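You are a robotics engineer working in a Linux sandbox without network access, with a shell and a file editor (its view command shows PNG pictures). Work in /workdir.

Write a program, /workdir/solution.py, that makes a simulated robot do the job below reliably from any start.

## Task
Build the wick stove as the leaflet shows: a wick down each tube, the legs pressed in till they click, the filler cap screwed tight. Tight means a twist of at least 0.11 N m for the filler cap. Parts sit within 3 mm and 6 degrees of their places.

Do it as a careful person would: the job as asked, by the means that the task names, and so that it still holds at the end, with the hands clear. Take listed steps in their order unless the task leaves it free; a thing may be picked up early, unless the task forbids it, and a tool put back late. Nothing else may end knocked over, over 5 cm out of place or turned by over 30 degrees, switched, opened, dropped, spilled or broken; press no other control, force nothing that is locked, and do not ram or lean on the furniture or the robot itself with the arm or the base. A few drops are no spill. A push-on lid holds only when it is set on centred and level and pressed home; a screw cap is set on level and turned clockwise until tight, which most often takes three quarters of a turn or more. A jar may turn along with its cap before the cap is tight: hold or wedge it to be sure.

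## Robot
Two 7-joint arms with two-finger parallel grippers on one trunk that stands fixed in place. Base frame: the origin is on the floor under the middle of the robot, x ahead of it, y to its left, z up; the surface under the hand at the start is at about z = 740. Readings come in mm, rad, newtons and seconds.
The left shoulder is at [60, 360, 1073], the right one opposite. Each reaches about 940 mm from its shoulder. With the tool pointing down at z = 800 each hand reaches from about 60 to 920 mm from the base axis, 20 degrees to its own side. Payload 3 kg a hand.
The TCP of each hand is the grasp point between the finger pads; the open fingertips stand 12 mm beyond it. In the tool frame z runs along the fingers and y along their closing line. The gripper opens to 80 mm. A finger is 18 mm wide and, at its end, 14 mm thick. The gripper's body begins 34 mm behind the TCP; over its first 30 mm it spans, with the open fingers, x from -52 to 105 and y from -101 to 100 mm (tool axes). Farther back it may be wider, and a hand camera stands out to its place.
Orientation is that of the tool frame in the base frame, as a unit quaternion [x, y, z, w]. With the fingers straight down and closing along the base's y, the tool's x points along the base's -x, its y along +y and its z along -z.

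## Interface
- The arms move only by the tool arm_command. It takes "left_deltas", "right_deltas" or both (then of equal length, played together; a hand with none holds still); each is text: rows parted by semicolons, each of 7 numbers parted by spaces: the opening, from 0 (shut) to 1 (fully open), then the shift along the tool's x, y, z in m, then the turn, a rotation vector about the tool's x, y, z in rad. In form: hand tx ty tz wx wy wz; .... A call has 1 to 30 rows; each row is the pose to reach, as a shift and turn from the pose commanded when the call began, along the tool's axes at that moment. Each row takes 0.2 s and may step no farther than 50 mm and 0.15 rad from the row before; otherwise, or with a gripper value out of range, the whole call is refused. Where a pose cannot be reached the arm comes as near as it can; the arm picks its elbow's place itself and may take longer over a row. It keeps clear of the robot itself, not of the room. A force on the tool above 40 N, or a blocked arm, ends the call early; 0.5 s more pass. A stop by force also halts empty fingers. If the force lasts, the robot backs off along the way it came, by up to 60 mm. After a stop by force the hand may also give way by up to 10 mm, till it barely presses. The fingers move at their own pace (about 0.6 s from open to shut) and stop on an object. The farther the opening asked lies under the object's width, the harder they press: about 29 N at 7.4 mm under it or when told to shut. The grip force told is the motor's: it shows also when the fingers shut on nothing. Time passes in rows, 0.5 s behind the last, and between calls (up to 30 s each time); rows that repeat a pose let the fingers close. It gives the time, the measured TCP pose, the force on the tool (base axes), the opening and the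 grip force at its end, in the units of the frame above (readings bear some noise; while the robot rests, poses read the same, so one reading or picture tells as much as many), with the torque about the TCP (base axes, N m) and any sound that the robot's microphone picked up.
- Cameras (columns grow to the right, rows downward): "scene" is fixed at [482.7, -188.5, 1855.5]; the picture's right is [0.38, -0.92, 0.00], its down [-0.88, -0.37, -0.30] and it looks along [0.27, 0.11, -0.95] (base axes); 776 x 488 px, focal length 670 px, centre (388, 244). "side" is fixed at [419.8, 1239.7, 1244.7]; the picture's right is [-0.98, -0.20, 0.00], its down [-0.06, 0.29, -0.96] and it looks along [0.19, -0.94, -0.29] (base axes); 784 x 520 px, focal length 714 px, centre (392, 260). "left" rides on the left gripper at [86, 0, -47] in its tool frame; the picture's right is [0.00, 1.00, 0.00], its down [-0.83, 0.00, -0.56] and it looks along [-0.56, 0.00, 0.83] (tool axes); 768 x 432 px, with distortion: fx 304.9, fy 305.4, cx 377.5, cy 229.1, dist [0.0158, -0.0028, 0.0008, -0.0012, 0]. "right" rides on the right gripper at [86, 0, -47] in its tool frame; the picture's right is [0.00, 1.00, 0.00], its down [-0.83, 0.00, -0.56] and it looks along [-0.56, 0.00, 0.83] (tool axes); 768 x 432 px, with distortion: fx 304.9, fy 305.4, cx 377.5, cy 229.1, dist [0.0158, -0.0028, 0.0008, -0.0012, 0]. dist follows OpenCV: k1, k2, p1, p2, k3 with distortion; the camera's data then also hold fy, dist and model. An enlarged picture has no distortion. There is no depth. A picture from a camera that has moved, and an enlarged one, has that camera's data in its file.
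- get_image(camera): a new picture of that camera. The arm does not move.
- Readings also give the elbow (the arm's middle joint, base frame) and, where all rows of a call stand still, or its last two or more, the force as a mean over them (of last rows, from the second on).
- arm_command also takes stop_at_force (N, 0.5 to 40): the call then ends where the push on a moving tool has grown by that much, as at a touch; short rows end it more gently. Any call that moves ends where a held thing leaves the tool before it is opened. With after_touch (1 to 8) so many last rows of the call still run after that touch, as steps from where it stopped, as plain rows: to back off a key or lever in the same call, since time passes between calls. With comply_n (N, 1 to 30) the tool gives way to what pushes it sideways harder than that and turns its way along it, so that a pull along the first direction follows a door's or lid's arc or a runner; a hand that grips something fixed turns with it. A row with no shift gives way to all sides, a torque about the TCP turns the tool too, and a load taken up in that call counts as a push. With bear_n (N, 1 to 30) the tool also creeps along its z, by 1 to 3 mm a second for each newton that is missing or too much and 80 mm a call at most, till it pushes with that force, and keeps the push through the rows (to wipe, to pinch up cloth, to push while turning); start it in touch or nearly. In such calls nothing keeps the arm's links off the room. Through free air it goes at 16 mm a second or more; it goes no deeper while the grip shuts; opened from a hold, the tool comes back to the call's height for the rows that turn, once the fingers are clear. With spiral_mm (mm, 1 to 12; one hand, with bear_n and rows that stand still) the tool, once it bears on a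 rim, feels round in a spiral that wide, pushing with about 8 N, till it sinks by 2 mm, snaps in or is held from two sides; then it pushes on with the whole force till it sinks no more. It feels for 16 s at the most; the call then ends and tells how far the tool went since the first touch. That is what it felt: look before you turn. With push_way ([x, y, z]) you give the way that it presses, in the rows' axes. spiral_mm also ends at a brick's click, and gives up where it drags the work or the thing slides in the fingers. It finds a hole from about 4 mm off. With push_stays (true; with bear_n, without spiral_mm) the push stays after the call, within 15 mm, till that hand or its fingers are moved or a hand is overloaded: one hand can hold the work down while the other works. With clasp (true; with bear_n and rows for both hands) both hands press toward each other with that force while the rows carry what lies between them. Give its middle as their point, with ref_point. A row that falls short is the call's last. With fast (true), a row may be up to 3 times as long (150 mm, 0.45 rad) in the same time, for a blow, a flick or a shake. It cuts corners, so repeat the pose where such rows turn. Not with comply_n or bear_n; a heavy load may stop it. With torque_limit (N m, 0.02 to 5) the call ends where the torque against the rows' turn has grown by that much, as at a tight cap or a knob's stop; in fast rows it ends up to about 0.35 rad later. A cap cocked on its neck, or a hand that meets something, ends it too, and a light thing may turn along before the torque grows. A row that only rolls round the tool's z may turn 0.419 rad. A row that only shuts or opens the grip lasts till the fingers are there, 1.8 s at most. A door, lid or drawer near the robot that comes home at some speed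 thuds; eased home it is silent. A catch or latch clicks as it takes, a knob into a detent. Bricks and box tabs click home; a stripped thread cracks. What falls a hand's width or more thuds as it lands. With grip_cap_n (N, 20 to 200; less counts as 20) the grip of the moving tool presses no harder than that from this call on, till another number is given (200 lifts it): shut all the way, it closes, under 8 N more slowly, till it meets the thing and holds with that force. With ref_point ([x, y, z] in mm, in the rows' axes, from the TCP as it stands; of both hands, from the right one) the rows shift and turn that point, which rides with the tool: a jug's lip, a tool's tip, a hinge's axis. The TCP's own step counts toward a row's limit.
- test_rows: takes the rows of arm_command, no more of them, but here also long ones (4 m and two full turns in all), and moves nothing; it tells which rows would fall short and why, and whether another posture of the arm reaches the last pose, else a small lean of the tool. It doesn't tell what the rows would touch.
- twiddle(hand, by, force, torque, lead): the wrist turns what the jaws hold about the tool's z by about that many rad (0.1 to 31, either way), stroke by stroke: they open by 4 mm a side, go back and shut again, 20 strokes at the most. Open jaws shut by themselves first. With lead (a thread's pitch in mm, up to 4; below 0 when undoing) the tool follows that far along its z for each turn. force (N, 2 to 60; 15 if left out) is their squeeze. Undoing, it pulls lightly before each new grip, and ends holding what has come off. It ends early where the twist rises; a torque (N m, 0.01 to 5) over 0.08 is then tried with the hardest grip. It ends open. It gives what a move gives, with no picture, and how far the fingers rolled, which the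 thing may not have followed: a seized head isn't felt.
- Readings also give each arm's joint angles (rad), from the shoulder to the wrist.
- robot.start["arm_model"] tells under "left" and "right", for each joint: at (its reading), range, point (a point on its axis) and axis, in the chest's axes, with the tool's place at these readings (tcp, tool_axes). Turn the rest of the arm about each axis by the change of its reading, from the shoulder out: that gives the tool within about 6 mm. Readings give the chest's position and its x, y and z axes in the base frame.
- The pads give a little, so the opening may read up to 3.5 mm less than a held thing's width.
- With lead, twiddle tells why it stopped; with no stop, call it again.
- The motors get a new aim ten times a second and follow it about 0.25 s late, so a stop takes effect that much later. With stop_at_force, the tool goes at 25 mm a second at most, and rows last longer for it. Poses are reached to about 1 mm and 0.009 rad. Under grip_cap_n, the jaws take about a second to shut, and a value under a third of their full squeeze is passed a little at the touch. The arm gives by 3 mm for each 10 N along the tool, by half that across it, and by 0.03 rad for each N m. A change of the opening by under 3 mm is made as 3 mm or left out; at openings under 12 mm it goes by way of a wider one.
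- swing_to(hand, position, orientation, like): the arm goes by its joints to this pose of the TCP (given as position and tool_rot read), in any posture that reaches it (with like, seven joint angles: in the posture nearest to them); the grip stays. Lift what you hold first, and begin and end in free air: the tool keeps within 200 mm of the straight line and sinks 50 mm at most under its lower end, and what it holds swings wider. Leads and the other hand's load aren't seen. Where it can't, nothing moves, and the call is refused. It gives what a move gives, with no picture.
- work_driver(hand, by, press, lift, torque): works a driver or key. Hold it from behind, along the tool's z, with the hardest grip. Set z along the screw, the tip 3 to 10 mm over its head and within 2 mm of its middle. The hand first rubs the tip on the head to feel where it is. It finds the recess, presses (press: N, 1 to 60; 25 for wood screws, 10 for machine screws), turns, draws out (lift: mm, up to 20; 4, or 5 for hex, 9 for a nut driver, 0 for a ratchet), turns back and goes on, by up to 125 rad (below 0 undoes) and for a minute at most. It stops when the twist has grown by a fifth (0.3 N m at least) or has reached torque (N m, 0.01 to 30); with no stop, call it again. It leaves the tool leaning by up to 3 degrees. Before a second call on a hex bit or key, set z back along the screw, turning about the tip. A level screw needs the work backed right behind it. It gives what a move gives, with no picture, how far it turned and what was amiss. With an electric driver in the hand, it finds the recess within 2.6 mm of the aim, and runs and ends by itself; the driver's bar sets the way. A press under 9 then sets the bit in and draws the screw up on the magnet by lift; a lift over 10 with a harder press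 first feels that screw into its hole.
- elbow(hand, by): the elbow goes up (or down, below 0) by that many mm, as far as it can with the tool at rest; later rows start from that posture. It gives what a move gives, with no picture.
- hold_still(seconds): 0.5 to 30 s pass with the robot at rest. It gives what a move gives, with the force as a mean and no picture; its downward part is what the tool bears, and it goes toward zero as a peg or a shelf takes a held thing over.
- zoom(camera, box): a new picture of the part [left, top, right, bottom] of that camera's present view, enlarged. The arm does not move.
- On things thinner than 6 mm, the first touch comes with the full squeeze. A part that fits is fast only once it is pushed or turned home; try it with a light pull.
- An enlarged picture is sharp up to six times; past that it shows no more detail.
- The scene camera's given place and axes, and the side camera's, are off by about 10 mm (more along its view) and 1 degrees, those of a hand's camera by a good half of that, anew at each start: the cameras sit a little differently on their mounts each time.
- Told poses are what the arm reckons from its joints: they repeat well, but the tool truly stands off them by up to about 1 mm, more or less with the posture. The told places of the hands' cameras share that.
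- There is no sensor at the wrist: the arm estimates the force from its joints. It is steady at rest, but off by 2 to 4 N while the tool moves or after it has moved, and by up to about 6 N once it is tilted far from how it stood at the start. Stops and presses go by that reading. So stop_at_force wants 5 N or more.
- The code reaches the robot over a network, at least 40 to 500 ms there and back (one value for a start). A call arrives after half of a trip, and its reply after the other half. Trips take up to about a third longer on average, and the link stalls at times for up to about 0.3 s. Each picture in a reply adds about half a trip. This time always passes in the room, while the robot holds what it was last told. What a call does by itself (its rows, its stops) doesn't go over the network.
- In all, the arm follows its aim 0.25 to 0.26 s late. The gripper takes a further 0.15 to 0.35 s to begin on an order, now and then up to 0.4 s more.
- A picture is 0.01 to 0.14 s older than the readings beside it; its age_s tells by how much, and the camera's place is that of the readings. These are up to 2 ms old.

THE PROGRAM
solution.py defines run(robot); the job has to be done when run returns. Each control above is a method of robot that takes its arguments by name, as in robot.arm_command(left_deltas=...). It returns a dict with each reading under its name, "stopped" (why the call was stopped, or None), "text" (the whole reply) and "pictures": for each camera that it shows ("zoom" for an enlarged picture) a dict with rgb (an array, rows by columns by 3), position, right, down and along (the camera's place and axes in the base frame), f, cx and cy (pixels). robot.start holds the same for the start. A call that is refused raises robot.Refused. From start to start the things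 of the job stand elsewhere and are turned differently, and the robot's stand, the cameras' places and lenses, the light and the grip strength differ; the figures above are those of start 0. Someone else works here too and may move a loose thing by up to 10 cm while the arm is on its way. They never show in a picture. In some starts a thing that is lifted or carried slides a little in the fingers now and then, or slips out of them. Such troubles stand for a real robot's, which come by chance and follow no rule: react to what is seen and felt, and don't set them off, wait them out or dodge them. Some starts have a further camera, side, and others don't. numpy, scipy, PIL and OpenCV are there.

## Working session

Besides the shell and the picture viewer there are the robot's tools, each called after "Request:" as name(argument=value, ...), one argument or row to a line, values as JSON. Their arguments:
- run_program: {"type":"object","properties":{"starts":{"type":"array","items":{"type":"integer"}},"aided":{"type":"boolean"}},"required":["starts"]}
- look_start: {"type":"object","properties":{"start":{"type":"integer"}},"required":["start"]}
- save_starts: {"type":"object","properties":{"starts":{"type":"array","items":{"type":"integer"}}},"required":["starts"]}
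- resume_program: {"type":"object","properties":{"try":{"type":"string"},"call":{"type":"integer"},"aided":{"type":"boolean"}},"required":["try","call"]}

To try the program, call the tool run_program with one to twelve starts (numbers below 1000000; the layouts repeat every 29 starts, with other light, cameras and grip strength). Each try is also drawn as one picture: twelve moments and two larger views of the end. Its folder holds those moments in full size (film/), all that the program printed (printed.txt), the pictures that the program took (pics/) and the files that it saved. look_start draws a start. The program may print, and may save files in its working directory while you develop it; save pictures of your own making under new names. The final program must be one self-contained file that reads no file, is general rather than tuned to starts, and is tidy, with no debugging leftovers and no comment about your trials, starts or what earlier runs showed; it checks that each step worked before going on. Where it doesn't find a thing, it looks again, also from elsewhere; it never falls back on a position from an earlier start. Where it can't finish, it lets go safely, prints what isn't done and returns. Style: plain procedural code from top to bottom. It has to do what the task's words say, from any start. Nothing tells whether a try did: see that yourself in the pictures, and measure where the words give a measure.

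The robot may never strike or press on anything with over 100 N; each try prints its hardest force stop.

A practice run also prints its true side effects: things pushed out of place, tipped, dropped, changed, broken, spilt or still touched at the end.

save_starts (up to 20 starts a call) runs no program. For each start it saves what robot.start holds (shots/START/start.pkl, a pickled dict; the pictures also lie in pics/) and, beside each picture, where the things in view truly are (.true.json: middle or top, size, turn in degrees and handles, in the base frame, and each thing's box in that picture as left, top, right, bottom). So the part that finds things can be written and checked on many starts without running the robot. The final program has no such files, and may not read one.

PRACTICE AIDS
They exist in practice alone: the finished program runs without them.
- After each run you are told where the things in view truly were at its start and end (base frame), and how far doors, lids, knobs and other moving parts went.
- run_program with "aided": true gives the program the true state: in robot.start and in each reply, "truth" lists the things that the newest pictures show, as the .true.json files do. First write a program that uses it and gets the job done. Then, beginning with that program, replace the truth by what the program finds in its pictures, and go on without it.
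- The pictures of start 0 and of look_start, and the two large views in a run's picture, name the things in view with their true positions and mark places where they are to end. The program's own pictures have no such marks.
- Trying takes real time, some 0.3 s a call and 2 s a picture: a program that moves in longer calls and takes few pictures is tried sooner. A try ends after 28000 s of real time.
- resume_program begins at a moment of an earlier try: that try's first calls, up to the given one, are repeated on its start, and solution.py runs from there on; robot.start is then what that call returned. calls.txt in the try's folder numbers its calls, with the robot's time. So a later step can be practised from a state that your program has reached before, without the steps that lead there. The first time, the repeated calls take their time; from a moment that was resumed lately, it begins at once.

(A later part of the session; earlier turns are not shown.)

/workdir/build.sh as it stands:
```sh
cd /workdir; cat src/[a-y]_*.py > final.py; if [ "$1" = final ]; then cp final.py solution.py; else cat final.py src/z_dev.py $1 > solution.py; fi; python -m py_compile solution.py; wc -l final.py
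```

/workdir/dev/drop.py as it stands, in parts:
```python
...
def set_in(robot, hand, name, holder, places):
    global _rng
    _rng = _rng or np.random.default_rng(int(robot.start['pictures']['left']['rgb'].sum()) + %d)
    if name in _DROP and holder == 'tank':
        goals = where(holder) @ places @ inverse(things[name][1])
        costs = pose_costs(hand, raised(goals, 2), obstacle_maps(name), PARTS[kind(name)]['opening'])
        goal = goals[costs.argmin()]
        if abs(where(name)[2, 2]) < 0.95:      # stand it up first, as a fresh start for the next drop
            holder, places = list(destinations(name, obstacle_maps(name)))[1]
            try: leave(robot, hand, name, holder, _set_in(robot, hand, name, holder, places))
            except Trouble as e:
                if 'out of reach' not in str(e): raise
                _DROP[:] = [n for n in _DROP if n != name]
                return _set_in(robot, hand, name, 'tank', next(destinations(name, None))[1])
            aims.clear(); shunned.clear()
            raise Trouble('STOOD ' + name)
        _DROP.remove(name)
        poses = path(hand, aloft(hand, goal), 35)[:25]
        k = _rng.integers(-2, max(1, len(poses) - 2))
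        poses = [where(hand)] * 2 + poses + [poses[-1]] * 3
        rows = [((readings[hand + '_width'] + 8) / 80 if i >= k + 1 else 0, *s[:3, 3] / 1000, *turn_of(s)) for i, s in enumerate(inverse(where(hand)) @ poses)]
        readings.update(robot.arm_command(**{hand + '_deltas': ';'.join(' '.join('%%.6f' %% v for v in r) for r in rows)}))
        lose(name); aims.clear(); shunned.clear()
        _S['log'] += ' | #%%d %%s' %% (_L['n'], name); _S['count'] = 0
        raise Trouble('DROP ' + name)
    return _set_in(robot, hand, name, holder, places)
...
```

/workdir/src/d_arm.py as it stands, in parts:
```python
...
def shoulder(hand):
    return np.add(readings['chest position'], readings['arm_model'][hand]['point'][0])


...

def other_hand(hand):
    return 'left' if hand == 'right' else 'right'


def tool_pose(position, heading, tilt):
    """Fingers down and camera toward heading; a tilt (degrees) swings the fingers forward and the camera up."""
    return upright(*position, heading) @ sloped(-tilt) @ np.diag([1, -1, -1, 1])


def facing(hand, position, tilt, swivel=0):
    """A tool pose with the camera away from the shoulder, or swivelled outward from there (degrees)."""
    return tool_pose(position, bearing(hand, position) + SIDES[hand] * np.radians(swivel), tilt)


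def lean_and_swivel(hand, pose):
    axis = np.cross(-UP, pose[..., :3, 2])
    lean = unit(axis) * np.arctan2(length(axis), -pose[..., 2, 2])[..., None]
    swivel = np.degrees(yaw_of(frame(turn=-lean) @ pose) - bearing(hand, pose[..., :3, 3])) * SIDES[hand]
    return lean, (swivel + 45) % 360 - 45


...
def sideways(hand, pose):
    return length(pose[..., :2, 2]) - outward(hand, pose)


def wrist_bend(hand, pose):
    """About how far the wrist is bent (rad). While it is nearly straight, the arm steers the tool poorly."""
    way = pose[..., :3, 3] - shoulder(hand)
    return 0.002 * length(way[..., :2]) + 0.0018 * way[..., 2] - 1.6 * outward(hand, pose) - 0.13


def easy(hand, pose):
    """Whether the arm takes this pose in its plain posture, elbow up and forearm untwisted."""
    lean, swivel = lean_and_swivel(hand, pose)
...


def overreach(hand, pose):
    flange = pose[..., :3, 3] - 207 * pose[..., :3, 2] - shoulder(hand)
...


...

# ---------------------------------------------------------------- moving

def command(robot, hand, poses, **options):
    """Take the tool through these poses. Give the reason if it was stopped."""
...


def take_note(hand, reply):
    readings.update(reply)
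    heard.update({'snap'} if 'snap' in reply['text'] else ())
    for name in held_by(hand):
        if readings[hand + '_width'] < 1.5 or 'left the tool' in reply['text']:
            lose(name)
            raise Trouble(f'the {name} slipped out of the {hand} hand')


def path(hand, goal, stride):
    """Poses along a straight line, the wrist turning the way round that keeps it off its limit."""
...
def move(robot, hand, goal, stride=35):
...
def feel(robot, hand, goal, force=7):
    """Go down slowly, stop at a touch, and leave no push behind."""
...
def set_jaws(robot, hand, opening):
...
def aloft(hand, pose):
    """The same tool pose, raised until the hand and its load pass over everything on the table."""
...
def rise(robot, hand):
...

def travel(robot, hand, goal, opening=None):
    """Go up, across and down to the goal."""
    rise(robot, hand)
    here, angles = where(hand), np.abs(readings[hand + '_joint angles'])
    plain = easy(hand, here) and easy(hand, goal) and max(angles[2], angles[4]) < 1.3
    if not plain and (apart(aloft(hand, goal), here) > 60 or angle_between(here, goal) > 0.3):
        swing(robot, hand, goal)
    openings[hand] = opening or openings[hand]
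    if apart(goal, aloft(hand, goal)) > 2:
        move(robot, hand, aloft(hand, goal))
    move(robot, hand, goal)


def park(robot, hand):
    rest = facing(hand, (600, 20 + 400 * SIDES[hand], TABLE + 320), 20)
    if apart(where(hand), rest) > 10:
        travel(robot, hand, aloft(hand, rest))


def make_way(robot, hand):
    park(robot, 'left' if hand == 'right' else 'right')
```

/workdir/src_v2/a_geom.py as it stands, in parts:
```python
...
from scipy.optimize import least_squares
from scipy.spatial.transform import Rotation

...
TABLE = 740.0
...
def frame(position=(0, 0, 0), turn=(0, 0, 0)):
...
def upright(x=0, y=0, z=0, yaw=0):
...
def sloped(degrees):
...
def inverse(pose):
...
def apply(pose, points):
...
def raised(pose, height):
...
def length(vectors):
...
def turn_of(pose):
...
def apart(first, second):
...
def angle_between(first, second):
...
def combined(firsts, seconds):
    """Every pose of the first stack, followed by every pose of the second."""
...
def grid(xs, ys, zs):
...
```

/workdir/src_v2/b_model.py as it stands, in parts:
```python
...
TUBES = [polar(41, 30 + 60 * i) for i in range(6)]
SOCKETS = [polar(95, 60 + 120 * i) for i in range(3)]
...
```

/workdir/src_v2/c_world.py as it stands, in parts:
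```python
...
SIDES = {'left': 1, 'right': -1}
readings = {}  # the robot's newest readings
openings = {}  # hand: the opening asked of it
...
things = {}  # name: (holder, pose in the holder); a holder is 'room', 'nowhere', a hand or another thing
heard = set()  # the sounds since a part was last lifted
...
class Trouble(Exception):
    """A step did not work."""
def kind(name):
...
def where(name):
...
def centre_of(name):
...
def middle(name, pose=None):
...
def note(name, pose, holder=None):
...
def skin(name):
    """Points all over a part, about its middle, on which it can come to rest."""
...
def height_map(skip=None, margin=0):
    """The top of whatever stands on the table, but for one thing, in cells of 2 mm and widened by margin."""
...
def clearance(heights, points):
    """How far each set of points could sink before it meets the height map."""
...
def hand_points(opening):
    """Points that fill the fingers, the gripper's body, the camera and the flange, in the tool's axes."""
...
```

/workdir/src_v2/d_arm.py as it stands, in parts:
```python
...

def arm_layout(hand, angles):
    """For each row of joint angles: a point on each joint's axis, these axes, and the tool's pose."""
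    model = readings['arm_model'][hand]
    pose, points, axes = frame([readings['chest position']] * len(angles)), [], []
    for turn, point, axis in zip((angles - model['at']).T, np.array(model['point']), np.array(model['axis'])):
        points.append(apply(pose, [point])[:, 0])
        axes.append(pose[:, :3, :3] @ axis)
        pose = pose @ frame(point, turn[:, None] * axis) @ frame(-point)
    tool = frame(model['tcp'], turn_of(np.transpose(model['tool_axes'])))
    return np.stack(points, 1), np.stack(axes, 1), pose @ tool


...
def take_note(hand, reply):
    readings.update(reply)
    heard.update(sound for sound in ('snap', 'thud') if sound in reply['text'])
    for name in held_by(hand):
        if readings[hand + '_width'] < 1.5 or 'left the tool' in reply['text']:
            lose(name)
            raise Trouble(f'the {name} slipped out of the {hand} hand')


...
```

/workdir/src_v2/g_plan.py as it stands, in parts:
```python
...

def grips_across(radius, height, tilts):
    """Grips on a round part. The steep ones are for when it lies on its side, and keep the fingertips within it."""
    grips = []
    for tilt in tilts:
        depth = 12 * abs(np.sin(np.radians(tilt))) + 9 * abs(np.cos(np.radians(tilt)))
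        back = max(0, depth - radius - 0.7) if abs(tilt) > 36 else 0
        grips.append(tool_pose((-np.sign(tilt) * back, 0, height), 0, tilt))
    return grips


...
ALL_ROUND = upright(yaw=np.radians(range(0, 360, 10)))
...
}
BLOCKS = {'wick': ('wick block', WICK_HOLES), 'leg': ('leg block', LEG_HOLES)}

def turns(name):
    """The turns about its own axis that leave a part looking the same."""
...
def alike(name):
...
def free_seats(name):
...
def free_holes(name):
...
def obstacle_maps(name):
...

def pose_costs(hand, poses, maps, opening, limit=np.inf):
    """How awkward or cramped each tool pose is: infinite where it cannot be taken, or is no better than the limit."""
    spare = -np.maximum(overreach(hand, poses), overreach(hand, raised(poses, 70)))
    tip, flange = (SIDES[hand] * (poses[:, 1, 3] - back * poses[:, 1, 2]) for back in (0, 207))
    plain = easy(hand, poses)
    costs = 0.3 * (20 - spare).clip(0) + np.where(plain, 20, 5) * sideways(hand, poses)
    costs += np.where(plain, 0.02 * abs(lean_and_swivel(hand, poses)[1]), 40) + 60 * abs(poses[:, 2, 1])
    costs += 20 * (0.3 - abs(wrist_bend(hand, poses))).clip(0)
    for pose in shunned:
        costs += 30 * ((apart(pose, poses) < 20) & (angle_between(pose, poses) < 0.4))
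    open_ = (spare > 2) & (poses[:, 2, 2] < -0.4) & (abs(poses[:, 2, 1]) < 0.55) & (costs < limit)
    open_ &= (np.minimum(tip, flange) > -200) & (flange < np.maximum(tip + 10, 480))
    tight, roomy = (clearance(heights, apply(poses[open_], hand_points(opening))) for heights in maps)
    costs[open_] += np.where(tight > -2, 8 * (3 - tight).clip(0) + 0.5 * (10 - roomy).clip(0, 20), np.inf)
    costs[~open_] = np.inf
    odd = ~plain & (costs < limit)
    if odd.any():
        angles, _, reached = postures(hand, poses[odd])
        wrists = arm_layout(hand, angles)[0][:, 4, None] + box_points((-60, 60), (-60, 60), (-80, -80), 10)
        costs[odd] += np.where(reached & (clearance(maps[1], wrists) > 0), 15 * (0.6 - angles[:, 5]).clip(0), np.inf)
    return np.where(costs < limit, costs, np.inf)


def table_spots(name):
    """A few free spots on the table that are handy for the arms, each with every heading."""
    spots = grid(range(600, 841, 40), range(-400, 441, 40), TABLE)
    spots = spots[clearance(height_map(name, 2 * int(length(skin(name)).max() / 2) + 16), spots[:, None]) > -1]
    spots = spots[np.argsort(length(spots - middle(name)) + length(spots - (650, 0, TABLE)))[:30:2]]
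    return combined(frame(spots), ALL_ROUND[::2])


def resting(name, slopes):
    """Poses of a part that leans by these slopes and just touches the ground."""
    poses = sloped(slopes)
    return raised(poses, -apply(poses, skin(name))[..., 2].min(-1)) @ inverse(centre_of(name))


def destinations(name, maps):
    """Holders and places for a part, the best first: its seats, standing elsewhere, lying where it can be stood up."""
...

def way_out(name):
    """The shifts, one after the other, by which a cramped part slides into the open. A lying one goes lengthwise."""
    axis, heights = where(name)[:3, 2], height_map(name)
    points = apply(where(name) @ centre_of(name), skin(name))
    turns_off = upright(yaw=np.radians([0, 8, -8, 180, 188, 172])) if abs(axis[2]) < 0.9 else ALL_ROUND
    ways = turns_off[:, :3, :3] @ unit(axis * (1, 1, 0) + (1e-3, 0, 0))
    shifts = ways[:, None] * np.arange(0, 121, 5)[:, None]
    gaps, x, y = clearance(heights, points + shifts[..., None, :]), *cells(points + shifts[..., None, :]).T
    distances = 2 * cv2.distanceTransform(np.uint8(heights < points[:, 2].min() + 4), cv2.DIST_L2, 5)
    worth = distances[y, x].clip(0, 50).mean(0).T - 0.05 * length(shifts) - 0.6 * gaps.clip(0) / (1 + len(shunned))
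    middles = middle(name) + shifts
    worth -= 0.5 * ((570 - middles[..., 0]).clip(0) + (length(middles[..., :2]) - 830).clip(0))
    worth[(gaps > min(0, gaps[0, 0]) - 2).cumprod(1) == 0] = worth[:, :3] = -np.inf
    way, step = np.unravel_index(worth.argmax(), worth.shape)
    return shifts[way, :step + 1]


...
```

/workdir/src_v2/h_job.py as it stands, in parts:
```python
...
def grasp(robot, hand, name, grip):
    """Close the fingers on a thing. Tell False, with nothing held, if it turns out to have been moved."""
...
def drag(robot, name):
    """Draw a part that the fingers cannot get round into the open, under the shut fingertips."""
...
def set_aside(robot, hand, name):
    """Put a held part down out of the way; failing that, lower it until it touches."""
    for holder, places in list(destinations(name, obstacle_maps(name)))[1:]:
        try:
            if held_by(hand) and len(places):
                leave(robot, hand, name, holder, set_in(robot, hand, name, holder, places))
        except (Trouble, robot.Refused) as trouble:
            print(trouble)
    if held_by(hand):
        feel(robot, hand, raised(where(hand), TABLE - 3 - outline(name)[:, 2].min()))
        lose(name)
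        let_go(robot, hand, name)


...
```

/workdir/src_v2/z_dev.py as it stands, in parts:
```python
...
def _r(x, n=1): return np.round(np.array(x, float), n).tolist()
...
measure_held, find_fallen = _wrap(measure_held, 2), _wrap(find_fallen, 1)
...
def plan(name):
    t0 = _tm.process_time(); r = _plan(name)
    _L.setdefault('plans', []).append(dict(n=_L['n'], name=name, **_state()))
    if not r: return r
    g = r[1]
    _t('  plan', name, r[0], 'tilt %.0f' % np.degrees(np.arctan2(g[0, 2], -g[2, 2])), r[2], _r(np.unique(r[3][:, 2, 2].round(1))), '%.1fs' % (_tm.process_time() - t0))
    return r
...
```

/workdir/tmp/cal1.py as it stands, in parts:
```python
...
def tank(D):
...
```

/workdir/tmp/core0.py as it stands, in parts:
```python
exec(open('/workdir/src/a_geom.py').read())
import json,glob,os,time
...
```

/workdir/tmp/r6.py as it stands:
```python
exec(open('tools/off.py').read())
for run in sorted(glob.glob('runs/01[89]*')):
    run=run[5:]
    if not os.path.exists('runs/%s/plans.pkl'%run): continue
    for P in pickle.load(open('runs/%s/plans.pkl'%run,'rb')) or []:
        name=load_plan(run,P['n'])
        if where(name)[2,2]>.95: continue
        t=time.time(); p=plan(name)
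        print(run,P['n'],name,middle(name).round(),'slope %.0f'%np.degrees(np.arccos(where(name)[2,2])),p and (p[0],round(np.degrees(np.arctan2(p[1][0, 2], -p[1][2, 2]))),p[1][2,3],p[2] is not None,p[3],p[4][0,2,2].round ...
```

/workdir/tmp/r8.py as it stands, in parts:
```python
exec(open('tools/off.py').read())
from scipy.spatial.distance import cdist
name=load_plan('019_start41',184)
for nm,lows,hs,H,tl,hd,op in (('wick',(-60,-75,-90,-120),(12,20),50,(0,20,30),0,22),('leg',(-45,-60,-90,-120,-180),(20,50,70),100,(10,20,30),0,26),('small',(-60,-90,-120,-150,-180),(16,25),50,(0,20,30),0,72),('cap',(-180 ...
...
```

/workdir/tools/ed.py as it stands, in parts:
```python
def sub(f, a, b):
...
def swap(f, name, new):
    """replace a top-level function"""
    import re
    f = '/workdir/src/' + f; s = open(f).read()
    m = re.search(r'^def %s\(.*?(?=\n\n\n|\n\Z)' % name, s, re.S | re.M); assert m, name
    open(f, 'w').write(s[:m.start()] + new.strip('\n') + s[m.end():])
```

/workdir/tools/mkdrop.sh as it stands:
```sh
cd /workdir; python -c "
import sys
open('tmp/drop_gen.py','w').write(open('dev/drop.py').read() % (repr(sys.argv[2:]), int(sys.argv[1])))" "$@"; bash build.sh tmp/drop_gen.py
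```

```bash
cd /workdir && sed -i "s|    f = '/workdir/src/' + f; s = open(f).read()|    f = '/workdir/src/' + f if '/' not in f else f; s = open(f).read()|" tools/ed.py && cp src_v2/*.py src/ && cat > tmp/e1.py <<'E'
exec(open('tools/ed.py').read())
f='src/d_arm.py'
s=open(f).read()
a=s.index('def arm_layout'); b=s.index('# ---------------------------------------------------------------- moving')
s=s[:a]+s[b:]
open(f,'w').write(s)
sub(f,'''def tool_pose(''','''def other_hand(hand):
    return 'left' if hand == 'right' else 'right'


def tool_pose(''')
sub(f,"heard.update(sound for sound in ('snap', 'thud') if sound in reply['text'])","heard.update({'snap'} if 'snap' in reply['text'] else ())")
swap(f,'swing','''def parking(hand):
    return aloft(hand, facing(hand, (600, 20 + 400 * SIDES[hand], TABLE + 320), 20))


def untwist(robot, hand):
    """Bring the arm back into its plain posture, high above the table."""
    command(robot, hand, path(hand, raised(where(hand), 100), 25))
    goal = raised(parking(hand), 80)
    take_note(hand, robot.swing_to(hand=hand, position=goal[:3, 3].tolist(), like=robot.start[hand + '_joint angles'],
                                   orientation=Rotation.from_rotvec(turn_of(goal)).as_quat().tolist()))
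''')
swap(f,'travel','''def travel(robot, hand, goal, opening=None):
    """Go up, across and down to the goal."""
    rise(robot, hand)
    twist = np.abs(readings[hand + '_joint angles'])[[2, 4]].max()
    if twist > 1.3 and easy(hand, where(hand)) and apart(aloft(hand, goal), where(hand)) > 60:
        untwist(robot, hand)
    openings[hand] = opening or openings[hand]
    if apart(goal, aloft(hand, goal)) > 2:
        move(robot, hand, aloft(hand, goal))
    move(robot, hand, goal)
''')
swap(f,'park','''def park(robot, hand):
    if length((where(hand) - parking(hand))[:2, 3]) > 10 or angle_between(where(hand), parking(hand)) > 0.1:
        travel(robot, hand, parking(hand))
''')
sub(f,"park(robot, 'left' if hand == 'right' else 'right')","park(robot, other_hand(hand))")

f='src/g_plan.py'
swap(f,'grips_across','''def grips_across(radius, heights, tilts):
    """Grips on a round part. Those from its side keep the fingertips within it, as it may lie on the table."""
    grips = []
    for height in heights:
        for tilt in tilts:
            depth = 12 * abs(np.sin(np.radians(tilt))) + 9 * abs(np.cos(np.radians(tilt)))
            back = max(0, depth - radius - 0.7) if abs(tilt + 90) < 20 else 0
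            grips.append(tool_pose((back, 0, height), 0, tilt))
    return grips
''')
s=open(f).read()
a=s.index('STEEP = '); b=s.index('BLOCKS = ')
s=s[:a]+'''# width: what the jaws read on it. opening: how wide they come to it. seats: where it ends on the tank.
# above: how far over its seat it is let go. entry: how far it goes in till there. slack: how much higher it may stop.
# grips: tool poses on it, the best first. low_grips: those that leave its top free for the other hand.
PARTS = {
    'tank': dict(
        width=47, opening=64, grips=[tool_pose((0, 0, 110.2 + tilt / 9), 0, tilt) for tilt in (0, 12, 25)]),
    'cap': dict(
        width=31, opening=46, seats=[upright(97, 0, 71.7)], above=5.6, entry=9, slack=2.5,
        grips=grips_across(16, [14], [0]) + grips_across(16, [17], (15, 30)) + grips_across(16, [24], (0, 15, 30))
        + grips_across(16, (11, 0), (-90, -75, -105)),
        low_grips=grips_across(16, (6, -2), (180, 195, 210))),
    'wick': dict(
        width=7, opening=22, seats=[upright(x, y, 50) for x, y in TUBES], above=25, entry=21, slack=10,
        grips=grips_across(4, [50], (20, 10, 30, 0)) + grips_across(4, (50, 32), (-90, -60)),
        low_grips=grips_across(4, [12], (-90, -105, -120, -150))),
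    'small sleeve': dict(
        width=55, opening=72, seats=[upright(z=95)], above=0, entry=18, slack=3,
        grips=grips_across(28, [50], (20, 10, 30, 0, -90, -75, -105, -60)),
        low_grips=grips_across(28, [14], (-90, -105, -120, -150, 180))),
    'large sleeve': dict(
        width=4, opening=15, seats=[upright(z=95)], above=0, entry=18, slack=3,
        grips=[tool_pose((0, y, 64), 0, tilt) for tilt in (20, 30, 36, 0) for y in (-55.3, 55.3)],
        low_grips=[]),
    'leg': dict(
        width=11, opening=26, seats=[upright(x, y, 50.5) for x, y in SOCKETS], above=0, entry=20, slack=10,
        grips=grips_across(5.5, [100], (20, 10, 30)) + grips_across(5.5, (75, 105), (-90, -75, -60)),
        low_grips=grips_across(5.5, (45, 15), (-90, -105, -120, -150, 180))),
    'ring': dict(
        width=5, opening=22, seats=[upright(z=168.3)], above=0, entry=14, slack=3,
        grips=[tool_pose((56, 0, 21), np.pi, tilt) for tilt in (10, 0, 20, 30)]
        + [tool_pose((56, 0, 21), 0, tilt) for tilt in (0, -15, 20)],
        low_grips=[tool_pose((56, 0, 16), heading, tilt) for tilt in (180, 195) for heading in (0, np.pi)]),
}
'''+s[b:]
open(f,'w').write(s)
swap(f,'pose_costs','''def pose_costs(hand, poses, maps, opening):
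    """How awkward or cramped each tool pose is: infinite where it cannot be taken."""
    spare = -np.maximum(overreach(hand, poses), overreach(hand, raised(poses, 70)))
    tip, flange = (SIDES[hand] * (poses[:, 1, 3] - back * poses[:, 1, 2]) for back in (0, 207))
    costs = 0.3 * (20 - spare).clip(0) + 20 * sideways(hand, poses) + 60 * abs(poses[:, 2, 1])
    costs += 0.02 * abs(lean_and_swivel(hand, poses)[1]) + 20 * (0.3 - abs(wrist_bend(hand, poses))).clip(0)
    for pose in shunned:
        costs += 30 * ((apart(pose, poses) < 20) & (angle_between(pose, poses) < 0.4))
    open_ = easy(hand, poses) & (spare > 2) & (np.minimum(tip, flange) > -200) & (flange < np.maximum(tip + 10, 480))
    tight, roomy = (clearance(heights, apply(poses[open_], hand_points(opening))) for heights in maps)
    costs[open_] += np.where(tight > -2, 8 * (3 - tight).clip(0) + 0.5 * (10 - roomy).clip(0, 20), np.inf)
    return np.where(open_, costs, np.inf)


def grip_costs(hand, name, poses, grips, maps):
    """For each grip: the cost of the handiest of these poses of the part, and that pose."""
    costs = np.array([pose_costs(hand, poses @ grip, maps, PARTS[kind(name)]['opening']) for grip in grips])
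    return costs.min(1), poses[costs.argmin(1)]
''')
swap(f,'table_spots','''def table_spots(name):
    """A few free spots on the table that are handy for both arms, each with every heading."""
    spots = grid(range(600, 841, 30), range(-390, 421, 30), TABLE)
    spots = spots[clearance(height_map(name, 2 * int(length(skin(name)).max() / 2) + 20), spots[:, None]) > -1]
    spots = spots[np.argsort(np.max([length(spots - shoulder(hand)) for hand in SIDES], 0))[:8]]
    return combined(frame(spots), ALL_ROUND[::2])
''')
s=open(f).read()
a=s.index('def resting('); b=s.index('def way_out')
s=s[:a]+'''def destinations(name):
    """Holders and places for a part, the best first: its seats, standing elsewhere, or lying in the open.

    A cap cannot be passed from hand to hand while held from the side, so it is laid down to topple onto its top.
    """
    yield 'tank', combined(raised(free_seats(name), PARTS[kind(name)]['above']), alike(name))
    if kind(name) in BLOCKS:
        block, holes = free_holes(name)
        yield block, combined(holes, alike(name))
    else:
        yield 'room', table_spots(name)
    lying = sloped(-115 if name == 'cap' else -90)
    yield 'room', table_spots(name) @ raised(lying, -apply(lying, skin(name))[:, 2].min()) @ inverse(centre_of(name))


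def plan(name):
    """Choose a hand and a grip that suit both where the part is and where it goes next, and note its pose to match.

    Give these, the grip for the other hand if that has to take the part over, and the holder and places that suit.
    """
    part, maps = PARTS[kind(name)], obstacle_maps(name)
    grips, low = part['grips'] + part['low_grips'], len(part['grips'])
    taking = {hand: grip_costs(hand, name, where(name) @ alike(name), grips, maps) for hand in SIDES}
    for holder, places in destinations(name):
        options = []
        setting = {hand: grip_costs(hand, name, where(holder) @ places, grips, maps)[0] for hand in SIDES if len(places)}
        for hand in setting:
            for i, cost in enumerate(taking[hand][0] + max(0, -middle(name)[1] * SIDES[hand] / 15)):
                options.append((cost + i + setting[hand][i], hand, i, i))
                if i >= low:
                    options += [(cost + i + 50 + j + setting[other_hand(hand)][j], hand, i, j) for j in range(low)]
        if options and min(options)[0] < np.inf:
            _, hand, i, j = min(options)
            note(name, taking[hand][1][i])
            return hand, grips[i], None if i == j else grips[j], holder, places
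    return None


'''+s[b:]
open(f,'w').write(s)

f='src/h_job.py'
swap(f,'pick','''def hand_over(robot, giver, name, grip):
    """Hold a part out to the other hand, which takes it with this grip."""
    taker, part = other_hand(giver), PARTS[kind(name)]
    tilt = -10 - np.degrees(np.arccos(-things[name][1][2, 2])) / 2.25
    travel(robot, giver, tool_pose((620, 0, TABLE + 400), SIDES[giver] * np.pi / 2, tilt))
    measure_held(robot, giver, name)
    goals, points = where(name) @ turns(name) @ grip, hand_points(part['opening'])
    gaps = [cdist(apply(where(giver), points), apply(goal, points)).min() for goal in goals]
    goal = goals[np.argmax(np.minimum(gaps, 20) - abs(lean_and_swivel(taker, goals)[1] - 220) / 30)]
    travel(robot, taker, goal @ upright(z=-130), part['opening'])
    move(robot, taker, goal @ upright(z=-50), 15)
    feel(robot, taker, goal)
    if apart(where(taker), goal) < 4 and abs(set_jaws(robot, taker, 0) - part['width']) < 2.5:
        note(name, where(name), taker)
    idle = other_hand(things[name][0])
    set_jaws(robot, idle, part['opening'])
    move(robot, idle, where(idle) @ upright(z=-130), 15)
    park(robot, idle)
    if idle == taker:
        raise Trouble(f'the {taker} hand did not get hold of the {name}')


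def pick(robot, name):
    """Lift a part. Give the hand that has it, and the holder and places that its grip suits."""
    for _ in range(6):
        choice = plan(name)
        if not choice:
            drag(robot, name)
            raise Trouble(f'the {name} was too cramped to grip')
        hand, grip, next_grip, holder, places = choice
        if grasp(robot, hand, name, grip):
            note(name, where(name), hand)
            heard.clear()
            move(robot, hand, raised(where(hand), 30), 10)
            rise(robot, hand)
            if next_grip is not None:
                hand_over(robot, hand, name, next_grip)
            measure_held(robot, things[name][0], name)
            return things[name][0], holder, places
    raise Trouble(f'the {name} does not stay put')
''')
sub(f,"list(destinations(name, obstacle_maps(name)))[1:]","list(destinations(name))[1:]")
sub('src/a_geom.py',"from scipy.spatial.transform","from scipy.spatial.distance import cdist\nfrom scipy.spatial.transform")
sub('src/z_dev.py',"r[2], _r(np.unique(r[3][:, 2, 2].round(1)))","'' if r[2] is None else 'HANDOVER', r[3], _r(np.unique(r[4][:, 2, 2].round(1)))")
E
python tmp/e1.py; grep -n "postures\|overhead\|swing(\|STEEP\|resting(" src/*.py; python tmp/r6.py
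```

```text
019_start41 115 cap [588. 248. 751.] slope 178 ('left', 180, np.float64(-2.0), True, 'tank', np.float64(1.0)) 0.3s
019_start41 184 cap [580. 237. 751.] slope 179 ('left', 180, np.float64(-2.0), True, 'tank', np.float64(1.0)) 0.3s
019_start41 207 cap [594. 241. 751.] slope 178 ('left', 180, np.float64(6.0), True, 'tank', np.float64(1.0)) 0.3s
019_start41 229 cap [588. 253. 751.] slope 178 ('left', 180, np.float64(6.0), True, 'tank', np.float64(1.0)) 0.3s
019_start41 252 cap [583. 265. 751.] slope 178 ('left', 180, np.float64(-2.0), True, 'tank', np.float64(1.0)) 0.3s
019_start41 275 cap [581. 279. 751.] slope 179 ('left', 180, np.float64(-2.0), True, 'tank', np.float64(1.0)) 0.3s
019_start41 298 cap [579. 293. 751.] slope 178 ('left', -150, np.float64(-2.0), True, 'tank', np.float64(1.0)) 0.3s
019_start41 321 cap [577. 307. 751.] slope 178 ('left', -150, np.float64(-2.0), True, 'tank', np.float64(1.0)) 0.3s
019_start41 344 cap [574. 321. 751.] slope 179 ('left', -150, np.float64(-2.0), True, 'tank', np.float64(1.0)) 0.3s
019_start43 84 cap [600. -35. 751.] slope 179 ('left', 180, np.float64(-2.0), True, 'tank', np.float64(1.0)) 0.3s
```

```bash
cd /workdir && sed -i 's/destinations(name, obstacle_maps(name))/destinations(name)/; s/destinations(name, None)/destinations(name)/' dev/drop.py && ls runs/019_start41 && grep -n "^_DROP\|default_rng(int" solution.py | cut -c1-200; bash tools/mkdrop.sh 1 cap 'wick 1' 'small sleeve' 'leg 1'; tail -3 solution.py
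```

```text
calls.txt
film
film.png
pics
plans.pkl
printed.txt
solution.py
trace.txt
views.pkl
1490:_DROP = ['cap', 'cap', 'cap', 'cap', 'cap']
1498:    _rng = _rng or np.random.default_rng(int(robot.start['pictures']['left']['rgb'].sum()) + 1)
1409 final.py
    try: _run0(robot)
    except _End: pass
    _bi.print(_S['log'])
```

Request:
run_program(
  starts=[41,43,3,4],
  aided=true,
)

```text
start 41: the program ran to its end; ended at 1378 s after 475 calls; force stops 0; side effects: none; picture: runs/020_start41/film.png
truly, at the start (base frame, mm): stove tank middle [701.0, 100.0, 792.0], turned 180.0 degrees; cotton wick middle [654.0, 390.0, 777.0], turned -83.0 degrees; cotton wick middle [694.0, 395.0, 777.0], turned -83.0 degrees; cotton wick middle [659.0, 350.0, 777.0], turned -83.0 degrees; cotton wick middle [699.0, 355.0, 777.0], turned -83.0 degrees; cotton wick middle [663.0, 311.0, 777.0], turned -83.0 degrees; cotton wick middle [703.0, 315.0, 777.0], turned -83.0 degrees; small burner sleeve middle [733.0, 467.0, 776.0], turned 84.0 degrees; large burner sleeve middle [896.0, 334.0, 775.0], turned -82.0 degrees; pan ring middle [804.0, -222.0, 755.0], turned -61.0 degrees; filler cap middle [581.0, 322.0, 751.0], turned -103.0 degrees; stove leg middle [593.0, -118.0, 811.0], turned -95.0 degrees; stove leg middle [589.0, -162.0, 811.0], turned -95.0 degrees; stove leg middle [585.0, -207.0, 811.0], turned -95.0 degrees; leg block middle [589.0, -162.0, 755.0], turned -95.0 degrees; wick block middle [679.0, 353.0, 753.0], turned -83.0 degrees
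truly, at the end (base frame, mm): stove tank middle [689.0, 61.0, 792.0], turned 132.0 degrees; cotton wick middle [701.0, 100.0, 821.0], turned -88.0 degrees; cotton wick middle [694.0, 395.0, 777.0], turned -83.0 degrees; cotton wick middle [659.0, 350.0, 777.0], turned -83.0 degrees; cotton wick middle [699.0, 355.0, 777.0], turned -83.0 degrees; cotton wick middle [663.0, 311.0, 777.0], turned -83.0 degrees; cotton wick middle [703.0, 315.0, 777.0], turned -83.0 degrees; small burner sleeve middle [1207.0, 83.0, 768.0], turned -23.0 degrees; large burner sleeve middle [898.0, 337.0, 775.0], turned -82.0 degrees; pan ring middle [804.0, -222.0, 755.0], turned -61.0 degrees; filler cap middle [760.0, 127.0, 823.0], turned 74.0 degrees; stove leg middle [593.0, -118.0, 811.0], turned -95.0 degrees; stove leg middle [589.0, -162.0, 811.0], turned -95.0 degrees; stove leg middle [585.0, -207.0, 811.0], turned -95.0 degrees; wick block middle [679.0, 353.0, 753.0], turned -83.0 degrees; leg block middle [589.0, -162.0, 755.0], turned -95.0 degrees
 | #49 cap seated | #172 wick 1 seated | #261 small sleeve N N GIVE UP

start 43: the program ran to its end; ended at 464 s after 187 calls; force stops 0; side effects: none; picture: runs/020_start43/film.png
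truly, at the start (base frame, mm): stove tank middle [837.0, -42.0, 792.0], turned -6.0 degrees; cotton wick middle [700.0, 224.0, 777.0], turned -89.0 degrees; cotton wick middle [740.0, 225.0, 777.0], turned -89.0 degrees; cotton wick middle [701.0, 184.0, 777.0], turned -89.0 degrees; cotton wick middle [741.0, 185.0, 777.0], turned -89.0 degrees; cotton wick middle [701.0, 144.0, 777.0], turned -89.0 degrees; cotton wick middle [741.0, 145.0, 777.0], turned -89.0 degrees; small burner sleeve middle [704.0, 386.0, 776.0], turned -5.0 degrees; large burner sleeve middle [869.0, 368.0, 775.0], turned 21.0 degrees; pan ring middle [839.0, -304.0, 755.0], turned -176.0 degrees; filler cap middle [560.0, -6.0, 751.0], turned 99.0 degrees; stove leg middle [592.0, -155.0, 811.0], turned -75.0 degrees; stove leg middle [604.0, -198.0, 811.0], turned -75.0 degrees; stove leg middle [616.0, -242.0, 811.0], turned -75.0 degrees; leg block middle [604.0, -198.0, 755.0], turned -75.0 degrees; wick block middle [721.0, 185.0, 753.0], turned -89.0 degrees
truly, at the end (base frame, mm): stove tank middle [861.0, 13.0, 792.0], turned -7.0 degrees; cotton wick middle [700.0, 224.0, 777.0], turned -89.0 degrees; cotton wick middle [740.0, 225.0, 777.0], turned -89.0 degrees; cotton wick middle [701.0, 184.0, 777.0], turned -89.0 degrees; cotton wick middle [741.0, 185.0, 777.0], turned -89.0 degrees; cotton wick middle [701.0, 144.0, 777.0], turned -89.0 degrees; cotton wick middle [741.0, 145.0, 777.0], turned -89.0 degrees; small burner sleeve middle [704.0, 386.0, 776.0], turned -5.0 degrees; large burner sleeve middle [869.0, 368.0, 775.0], turned 21.0 degrees; pan ring middle [839.0, -304.0, 755.0], turned -176.0 degrees; filler cap middle [600.0, 61.0, 751.0], turned 42.0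 degrees; stove leg middle [592.0, -155.0, 811.0], turned -75.0 degrees; stove leg middle [604.0, -198.0, 811.0], turned -75.0 degrees; stove leg middle [616.0, -242.0, 811.0], turned -75.0 degrees; wick block middle [721.0, 185.0, 753.0], turned -89.0 degrees; leg block middle [604.0, -198.0, 755.0], turned -75.0 degrees
 (#43 fingers did not get hold of the tank) r r (#89 cap slipped out of the left hand) r r r r GIVE UP

start 3: the program ran to its end; ended at 1166 s after 438 calls; force stops 2, the hardest at 64 N; side effects: none; picture: runs/020_start3/film.png
truly, at the start (base frame, mm): stove tank middle [797.0, 23.0, 792.0], turned -86.0 degrees; cotton wick middle [610.0, 293.0, 777.0], turned -95.0 degrees; cotton wick middle [650.0, 289.0, 777.0], turned -95.0 degrees; cotton wick middle [607.0, 253.0, 777.0], turned -95.0 degrees; cotton wick middle [646.0, 249.0, 777.0], turned -95.0 degrees; cotton wick middle [603.0, 213.0, 777.0], turned -95.0 degrees; cotton wick middle [643.0, 209.0, 777.0], turned -95.0 degrees; small burner sleeve middle [714.0, 389.0, 776.0], turned 152.0 degrees; large burner sleeve middle [882.0, 277.0, 775.0], turned 16.0 degrees; pan ring middle [789.0, -265.0, 755.0], turned 166.0 degrees; filler cap middle [603.0, 96.0, 751.0], turned 116.0 degrees; stove leg middle [603.0, -110.0, 811.0], turned -92.0 degrees; stove leg middle [601.0, -155.0, 811.0], turned -92.0 degrees; stove leg middle [599.0, -200.0, 811.0], turned -92.0 degrees; wick block middle [627.0, 251.0, 753.0], turned -95.0 degrees; leg block middle [601.0, -155.0, 755.0], turned -92.0 degrees
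truly, at the end (base frame, mm): stove tank middle [741.0, -31.0, 792.0], turned -124.0 degrees; cotton wick middle [610.0, 293.0, 777.0], turned -95.0 degrees; cotton wick middle [650.0, 289.0, 777.0], turned -95.0 degrees; cotton wick middle [607.0, 253.0, 777.0], turned -95.0 degrees; cotton wick middle [647.0, 249.0, 777.0], turned -95.0 degrees; cotton wick middle [603.0, 213.0, 777.0], turned -95.0 degrees; cotton wick middle [675.0, -9.0, 794.0], turned 161.0 degrees; small burner sleeve middle [714.0, 389.0, 776.0], turned 152.0 degrees; large burner sleeve middle [882.0, 277.0, 775.0], turned 16.0 degrees; pan ring middle [789.0, -265.0, 755.0], turned 166.0 degrees; filler cap middle [660.0, 22.0, 823.0], turned 108.0 degrees; stove leg middle [603.0, -110.0, 811.0], turned -92.0 degrees; stove leg middle [601.0, -155.0, 811.0], turned -92.0 degrees; stove leg middle [599.0, -200.0, 811.0], turned -92.0 degrees; wick block middle [627.0, 251.0, 753.0], turned -95.0 degrees; leaflet middle [1092.0, -206.0, 873.0], turned -96.0 degrees
 | #53 cap seated | #184 wick 1 (#207 right arm did not get there: stopped in row 1 ) N N GIVE UP

start 4: the program ran to its end; ended at 779 s after 343 calls; force stops 0; side effects: pressed on partition with the arm or base; picture: runs/020_start4/film.png
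truly, at the start (base frame, mm): stove tank middle [795.0, -43.0, 792.0], turned -18.0 degrees; cotton wick middle [632.0, 245.0, 777.0], turned -63.0 degrees; cotton wick middle [668.0, 264.0, 777.0], turned -63.0 degrees; cotton wick middle [651.0, 210.0, 777.0], turned -63.0 degrees; cotton wick middle [686.0, 228.0, 777.0], turned -63.0 degrees; cotton wick middle [669.0, 174.0, 777.0], turned -63.0 degrees; cotton wick middle [705.0, 193.0, 777.0], turned -63.0 degrees; small burner sleeve middle [771.0, 405.0, 776.0], turned 21.0 degrees; large burner sleeve middle [910.0, 224.0, 775.0], turned -103.0 degrees; pan ring middle [817.0, -448.0, 755.0], turned 3.0 degrees; filler cap middle [576.0, 36.0, 751.0], turned 41.0 degrees; stove leg middle [648.0, -281.0, 811.0], turned -113.0 degrees; stove leg middle [630.0, -322.0, 811.0], turned -113.0 degrees; stove leg middle [612.0, -364.0, 811.0], turned -113.0 degrees; wick block middle [668.0, 219.0, 753.0], turned -63.0 degrees; leg block middle [630.0, -322.0, 755.0], turned -113.0 degrees
truly, at the end (base frame, mm): stove tank middle [717.0, -74.0, 792.0], turned -48.0 degrees; cotton wick middle [704.0, -113.0, 821.0], turned -146.0 degrees; cotton wick middle [668.0, 264.0, 777.0], turned -63.0 degrees; cotton wick middle [651.0, 210.0, 777.0], turned -63.0 degrees; cotton wick middle [686.0, 228.0, 777.0], turned -63.0 degrees; cotton wick middle [669.0, 174.0, 777.0], turned -63.0 degrees; cotton wick middle [705.0, 193.0, 777.0], turned -63.0 degrees; small burner sleeve middle [716.0, -74.0, 871.0], turned -90.0 degrees; large burner sleeve middle [910.0, 224.0, 775.0], turned -103.0 degrees; pan ring middle [817.0, -448.0, 755.0], turned 3.0 degrees; filler cap middle [644.0, -138.0, 823.0], turned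 -30.0 degrees; stove leg middle [648.0, -281.0, 812.0], turned -114.0 degrees; stove leg middle [630.0, -322.0, 811.0], turned -113.0 degrees; stove leg middle [658.0, -186.0, 745.0], turned 74.0 degrees; leg block middle [630.0, -322.0, 755.0], turned -113.0 degrees; wick block middle [668.0, 219.0, 753.0], turned -63.0 degrees
 | #56 cap seated | #179 wick 1 seated | #236 small sleeve seated | #295 leg 1 d (#331 right arm did not get there: stopped in row 6 ) (#333 right arm did not get there: stopped in row 2 ) (#335 right arm did not get there: stopped in row 1 ) (#337 right arm did not get there: stopped in row 1 ) (#339 right arm did not get there: stopped in row 1 ) (#341 right arm did not get there: stopped in row 1 ) (#343 right arm did not get there: stopped in row 1 ) GIVE UP
```

```bash
cd /workdir && cat tools/ev.sh tools/tr.sh; for r in 41 3 4; do echo == $r; grep -h "plan \|truly" runs/020_start$r/trace.txt | cut -c1-150; done; bash tools/ev.sh 020_start43 10 70 | cut -c1-170
```

```text
# usage: ev.sh run from to : events only
bash /workdir/tools/tr.sh $1 ${2:-0} ${3:-9999} 400 | grep "truly\|find_fallen\| plan \|PRINT\|drag/feel\|/drag [lr]" | sed 's/^ *\([0-9]*\) [0-9.]* /\1 /; s/find_fallen/ff/; s/true-est/e/; s/ g [0-9.]*//; s/PRINT//' | grep -v "too cramped\|/travel/" | cut -c1-${4:-110}
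# usage: tr.sh run from to
awk -v a=$2 -v b=$3 '$1>=a && $1<=b' runs/$1/trace.txt | sed -e 's/stopped in row [0-9]* ([a-z]* hand): //; s/; the commanded pose now lies on the row.s line, as far along as the tool got//; s/; the commanded pose is now the measured one//; s/the force on the tool changed by as much as was asked/force/; s/q \[[^]]*\]//; s/<module>\///; s/fit_part\///; s/\.[0-9]\([],]\)/\1/g; s/bring_tank_near/btn/; s/Mz [-0-9.]* //; s/, /,/g; s/  */ /g' | cut -c1-${4:-170}
== 41
 38   92.2   plan cap left tilt 0  tank [1.0] 0.4s
 52  119.7  truly []
 77  182.2   plan cap left tilt 180 HANDOVER tank [1.0] 0.3s
162  378.4   plan wick 1 left tilt 0  tank [-1.0, 1.0] 0.4s
174  399.5  truly []
233  569.1   plan wick 1 left tilt 0  tank [-1.0, 1.0] 0.6s
251  613.3   plan small sleeve left tilt 10  tank [1.0] 0.4s
263  637.3  truly [([1172.0, 102.0, 768.0], 90)]
369 1006.7  truly [([1207.0, 83.0, 768.0], 89)]
== 3
 43   98.9   plan cap left tilt 15  tank [1.0] 0.3s
 56  122.5  truly [([662.0, 95.0, 751.0], 180)]
 91  220.9   plan cap left tilt 180 HANDOVER tank [1.0] 0.4s
173  392.8   plan wick 1 left tilt 0  tank [-1.0, 1.0] 0.4s
186  416.8  truly [([675.0, -9.0, 794.0], 90)]
208  450.9  truly [([675.0, -9.0, 794.0], 90)]
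343  871.2  truly [([675.0, -9.0, 794.0], 90)]
== 4
 45  105.8   plan cap left tilt 0  tank [1.0] 0.3s
 59  130.9  truly [([627.0, 69.0, 751.0], 0)]
102  262.4   plan cap left tilt 0  tank [1.0] 0.4s
169  401.2   plan wick 1 left tilt 0  tank [-1.0, 1.0] 0.4s
181  422.3  truly []
207  472.4   plan wick 1 left tilt 10  tank [-1.0, 1.0] 0.4s
226  511.8   plan small sleeve left tilt 10  tank [1.0] 0.3s
238  534.1  truly [([729.0, 21.0, 826.0], 0)]
265  597.0   plan small sleeve left tilt 10  tank [1.0] 0.4s
284  640.1   plan leg 1 right tilt 10  tank [1.0] 0.4s
297  667.4  truly [([658.0, -186.0, 745.0], 90)]
328  755.0  truly [([658.0, -186.0, 745.0], 90)]
332  762.9  truly [([658.0, -186.0, 745.0], 90)]
334  765.7  truly [([658.0, -186.0, 745.0], 90)]
336  768.8  truly [([658.0, -186.0, 745.0], 90)]
338  771.9  truly [([658.0, -186.0, 745.0], 90)]
340  773.9  truly [([658.0, -186.0, 745.0], 90)]
342  777.7  truly [([658.0, -186.0, 745.0], 90)]
43  the fingers did not get hold of the tank
47 plan cap right tilt 0 room [1] 0.7s
63 plan cap left tilt 0 room [1] 0.9s
```

```bash
cd /workdir && bash tools/tr.sh 020_start4 322 335 260; bash tools/tr.sh 020_start3 202 209 260
```

```text
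322 725.8 search_fallen leg 1 1.0 at [656,-185,745] tilt 89 true-est [1,-0,-0] tilt 90 14s
322 725.8 find_fallen leg 1 at [656,-185,745] tilt 89 true-est [1,-0,-0] tilt 90 44s
323 725.8 drag/travel/move r [594,-171,943] F [-0,-2,0] w 0.0 g 20.0 
324 743.9 drag/travel/move r [593,-170,775] F [-1,-3,0] w 0.0 g 20.1 
325 745.5 pick/drag/feel r [594,-170,763] F [-1,-2,0] w 0.0 g 20.6 STOP force
326 747.4 pick/drag r [510,-159,761] F [0,-2,-0] w 0.0 g 20.7 
327 751.6 drag/rise/move r [509,-159,978] F [-1,-2,-1] w 0.0 g 20.3 
327 755.0 PRINT the leg 1 was too cramped to grip
328 755.0 truly [([658,-186,745],90)]
329 755.0 views_of/travel/untwist r [509,-159,1079] F [-0,-1,-0] w 0.0 g 20.4 
330 756.7 views_of/travel/untwist r [600,-379,1139] F [-1,-1,0] w 0.0 g 20.3 
331 761.2 views_of/travel/move r [528,-321,1025] F [-1,-3,0] w 79.4 g 0.0 STOP the arm was blocked
331 762.9 PRINT the right arm did not get there: the arm was blocked
332 762.9 truly [([658,-186,745],90)]
333 762.9 views_of/travel/move r [505,-298,990] F [-1,-2,-0] w 79.4 g 0.2 STOP the arm was blocked (forearm on something outside)
333 765.7 PRINT the right arm did not get there: the arm was blocked (forearm on something outside)
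334 765.7 truly [([658,-186,745],90)]
335 765.7 views_of/travel/move r [502,-293,987] F [-1,-1,-0] w 79.4 g 0.0 STOP the arm was blocked (forearm on something outside)
335 768.8 PRINT the right arm did not get there: the arm was blocked (forearm on something outside)
202 441.2 views_of/travel/untwist r [629,-298,1117] F [-0,-0,-1] w 79.7 g 0.1 STOP stopped (right hand): the force on the tool passed its limit at 50 N (the readings are from after the stop)
203 442.8 views_of/travel/move r [554,-6,979] F [1,0,-0] w 79.7 g 0.0 
205 445.5 views_of/travel/untwist r [554,-6,1079] F [1,-0,-1] w 79.7 g 0.1 
206 447.5 views_of/travel/untwist r [618,-284,1125] F [-0,-1,-0] w 79.7 g 0.0 STOP stopped (right hand): the force on the tool passed its limit at 64 N (the readings are from after the stop)
207 449.3 views_of/travel/move r [617,-285,1125] F [1,-1,-0] w 79.7 g 0.0 STOP the arm was blocked (forearm on something outside)
207 450.9 PRINT the right arm did not get there: the arm was blocked (forearm on something outside)
208 450.9 truly [([675,-9,794],90)]
209 450.9 sits/travel/move r [720,58,980] F [0,1,0] w 79.7 g 0.1 
```

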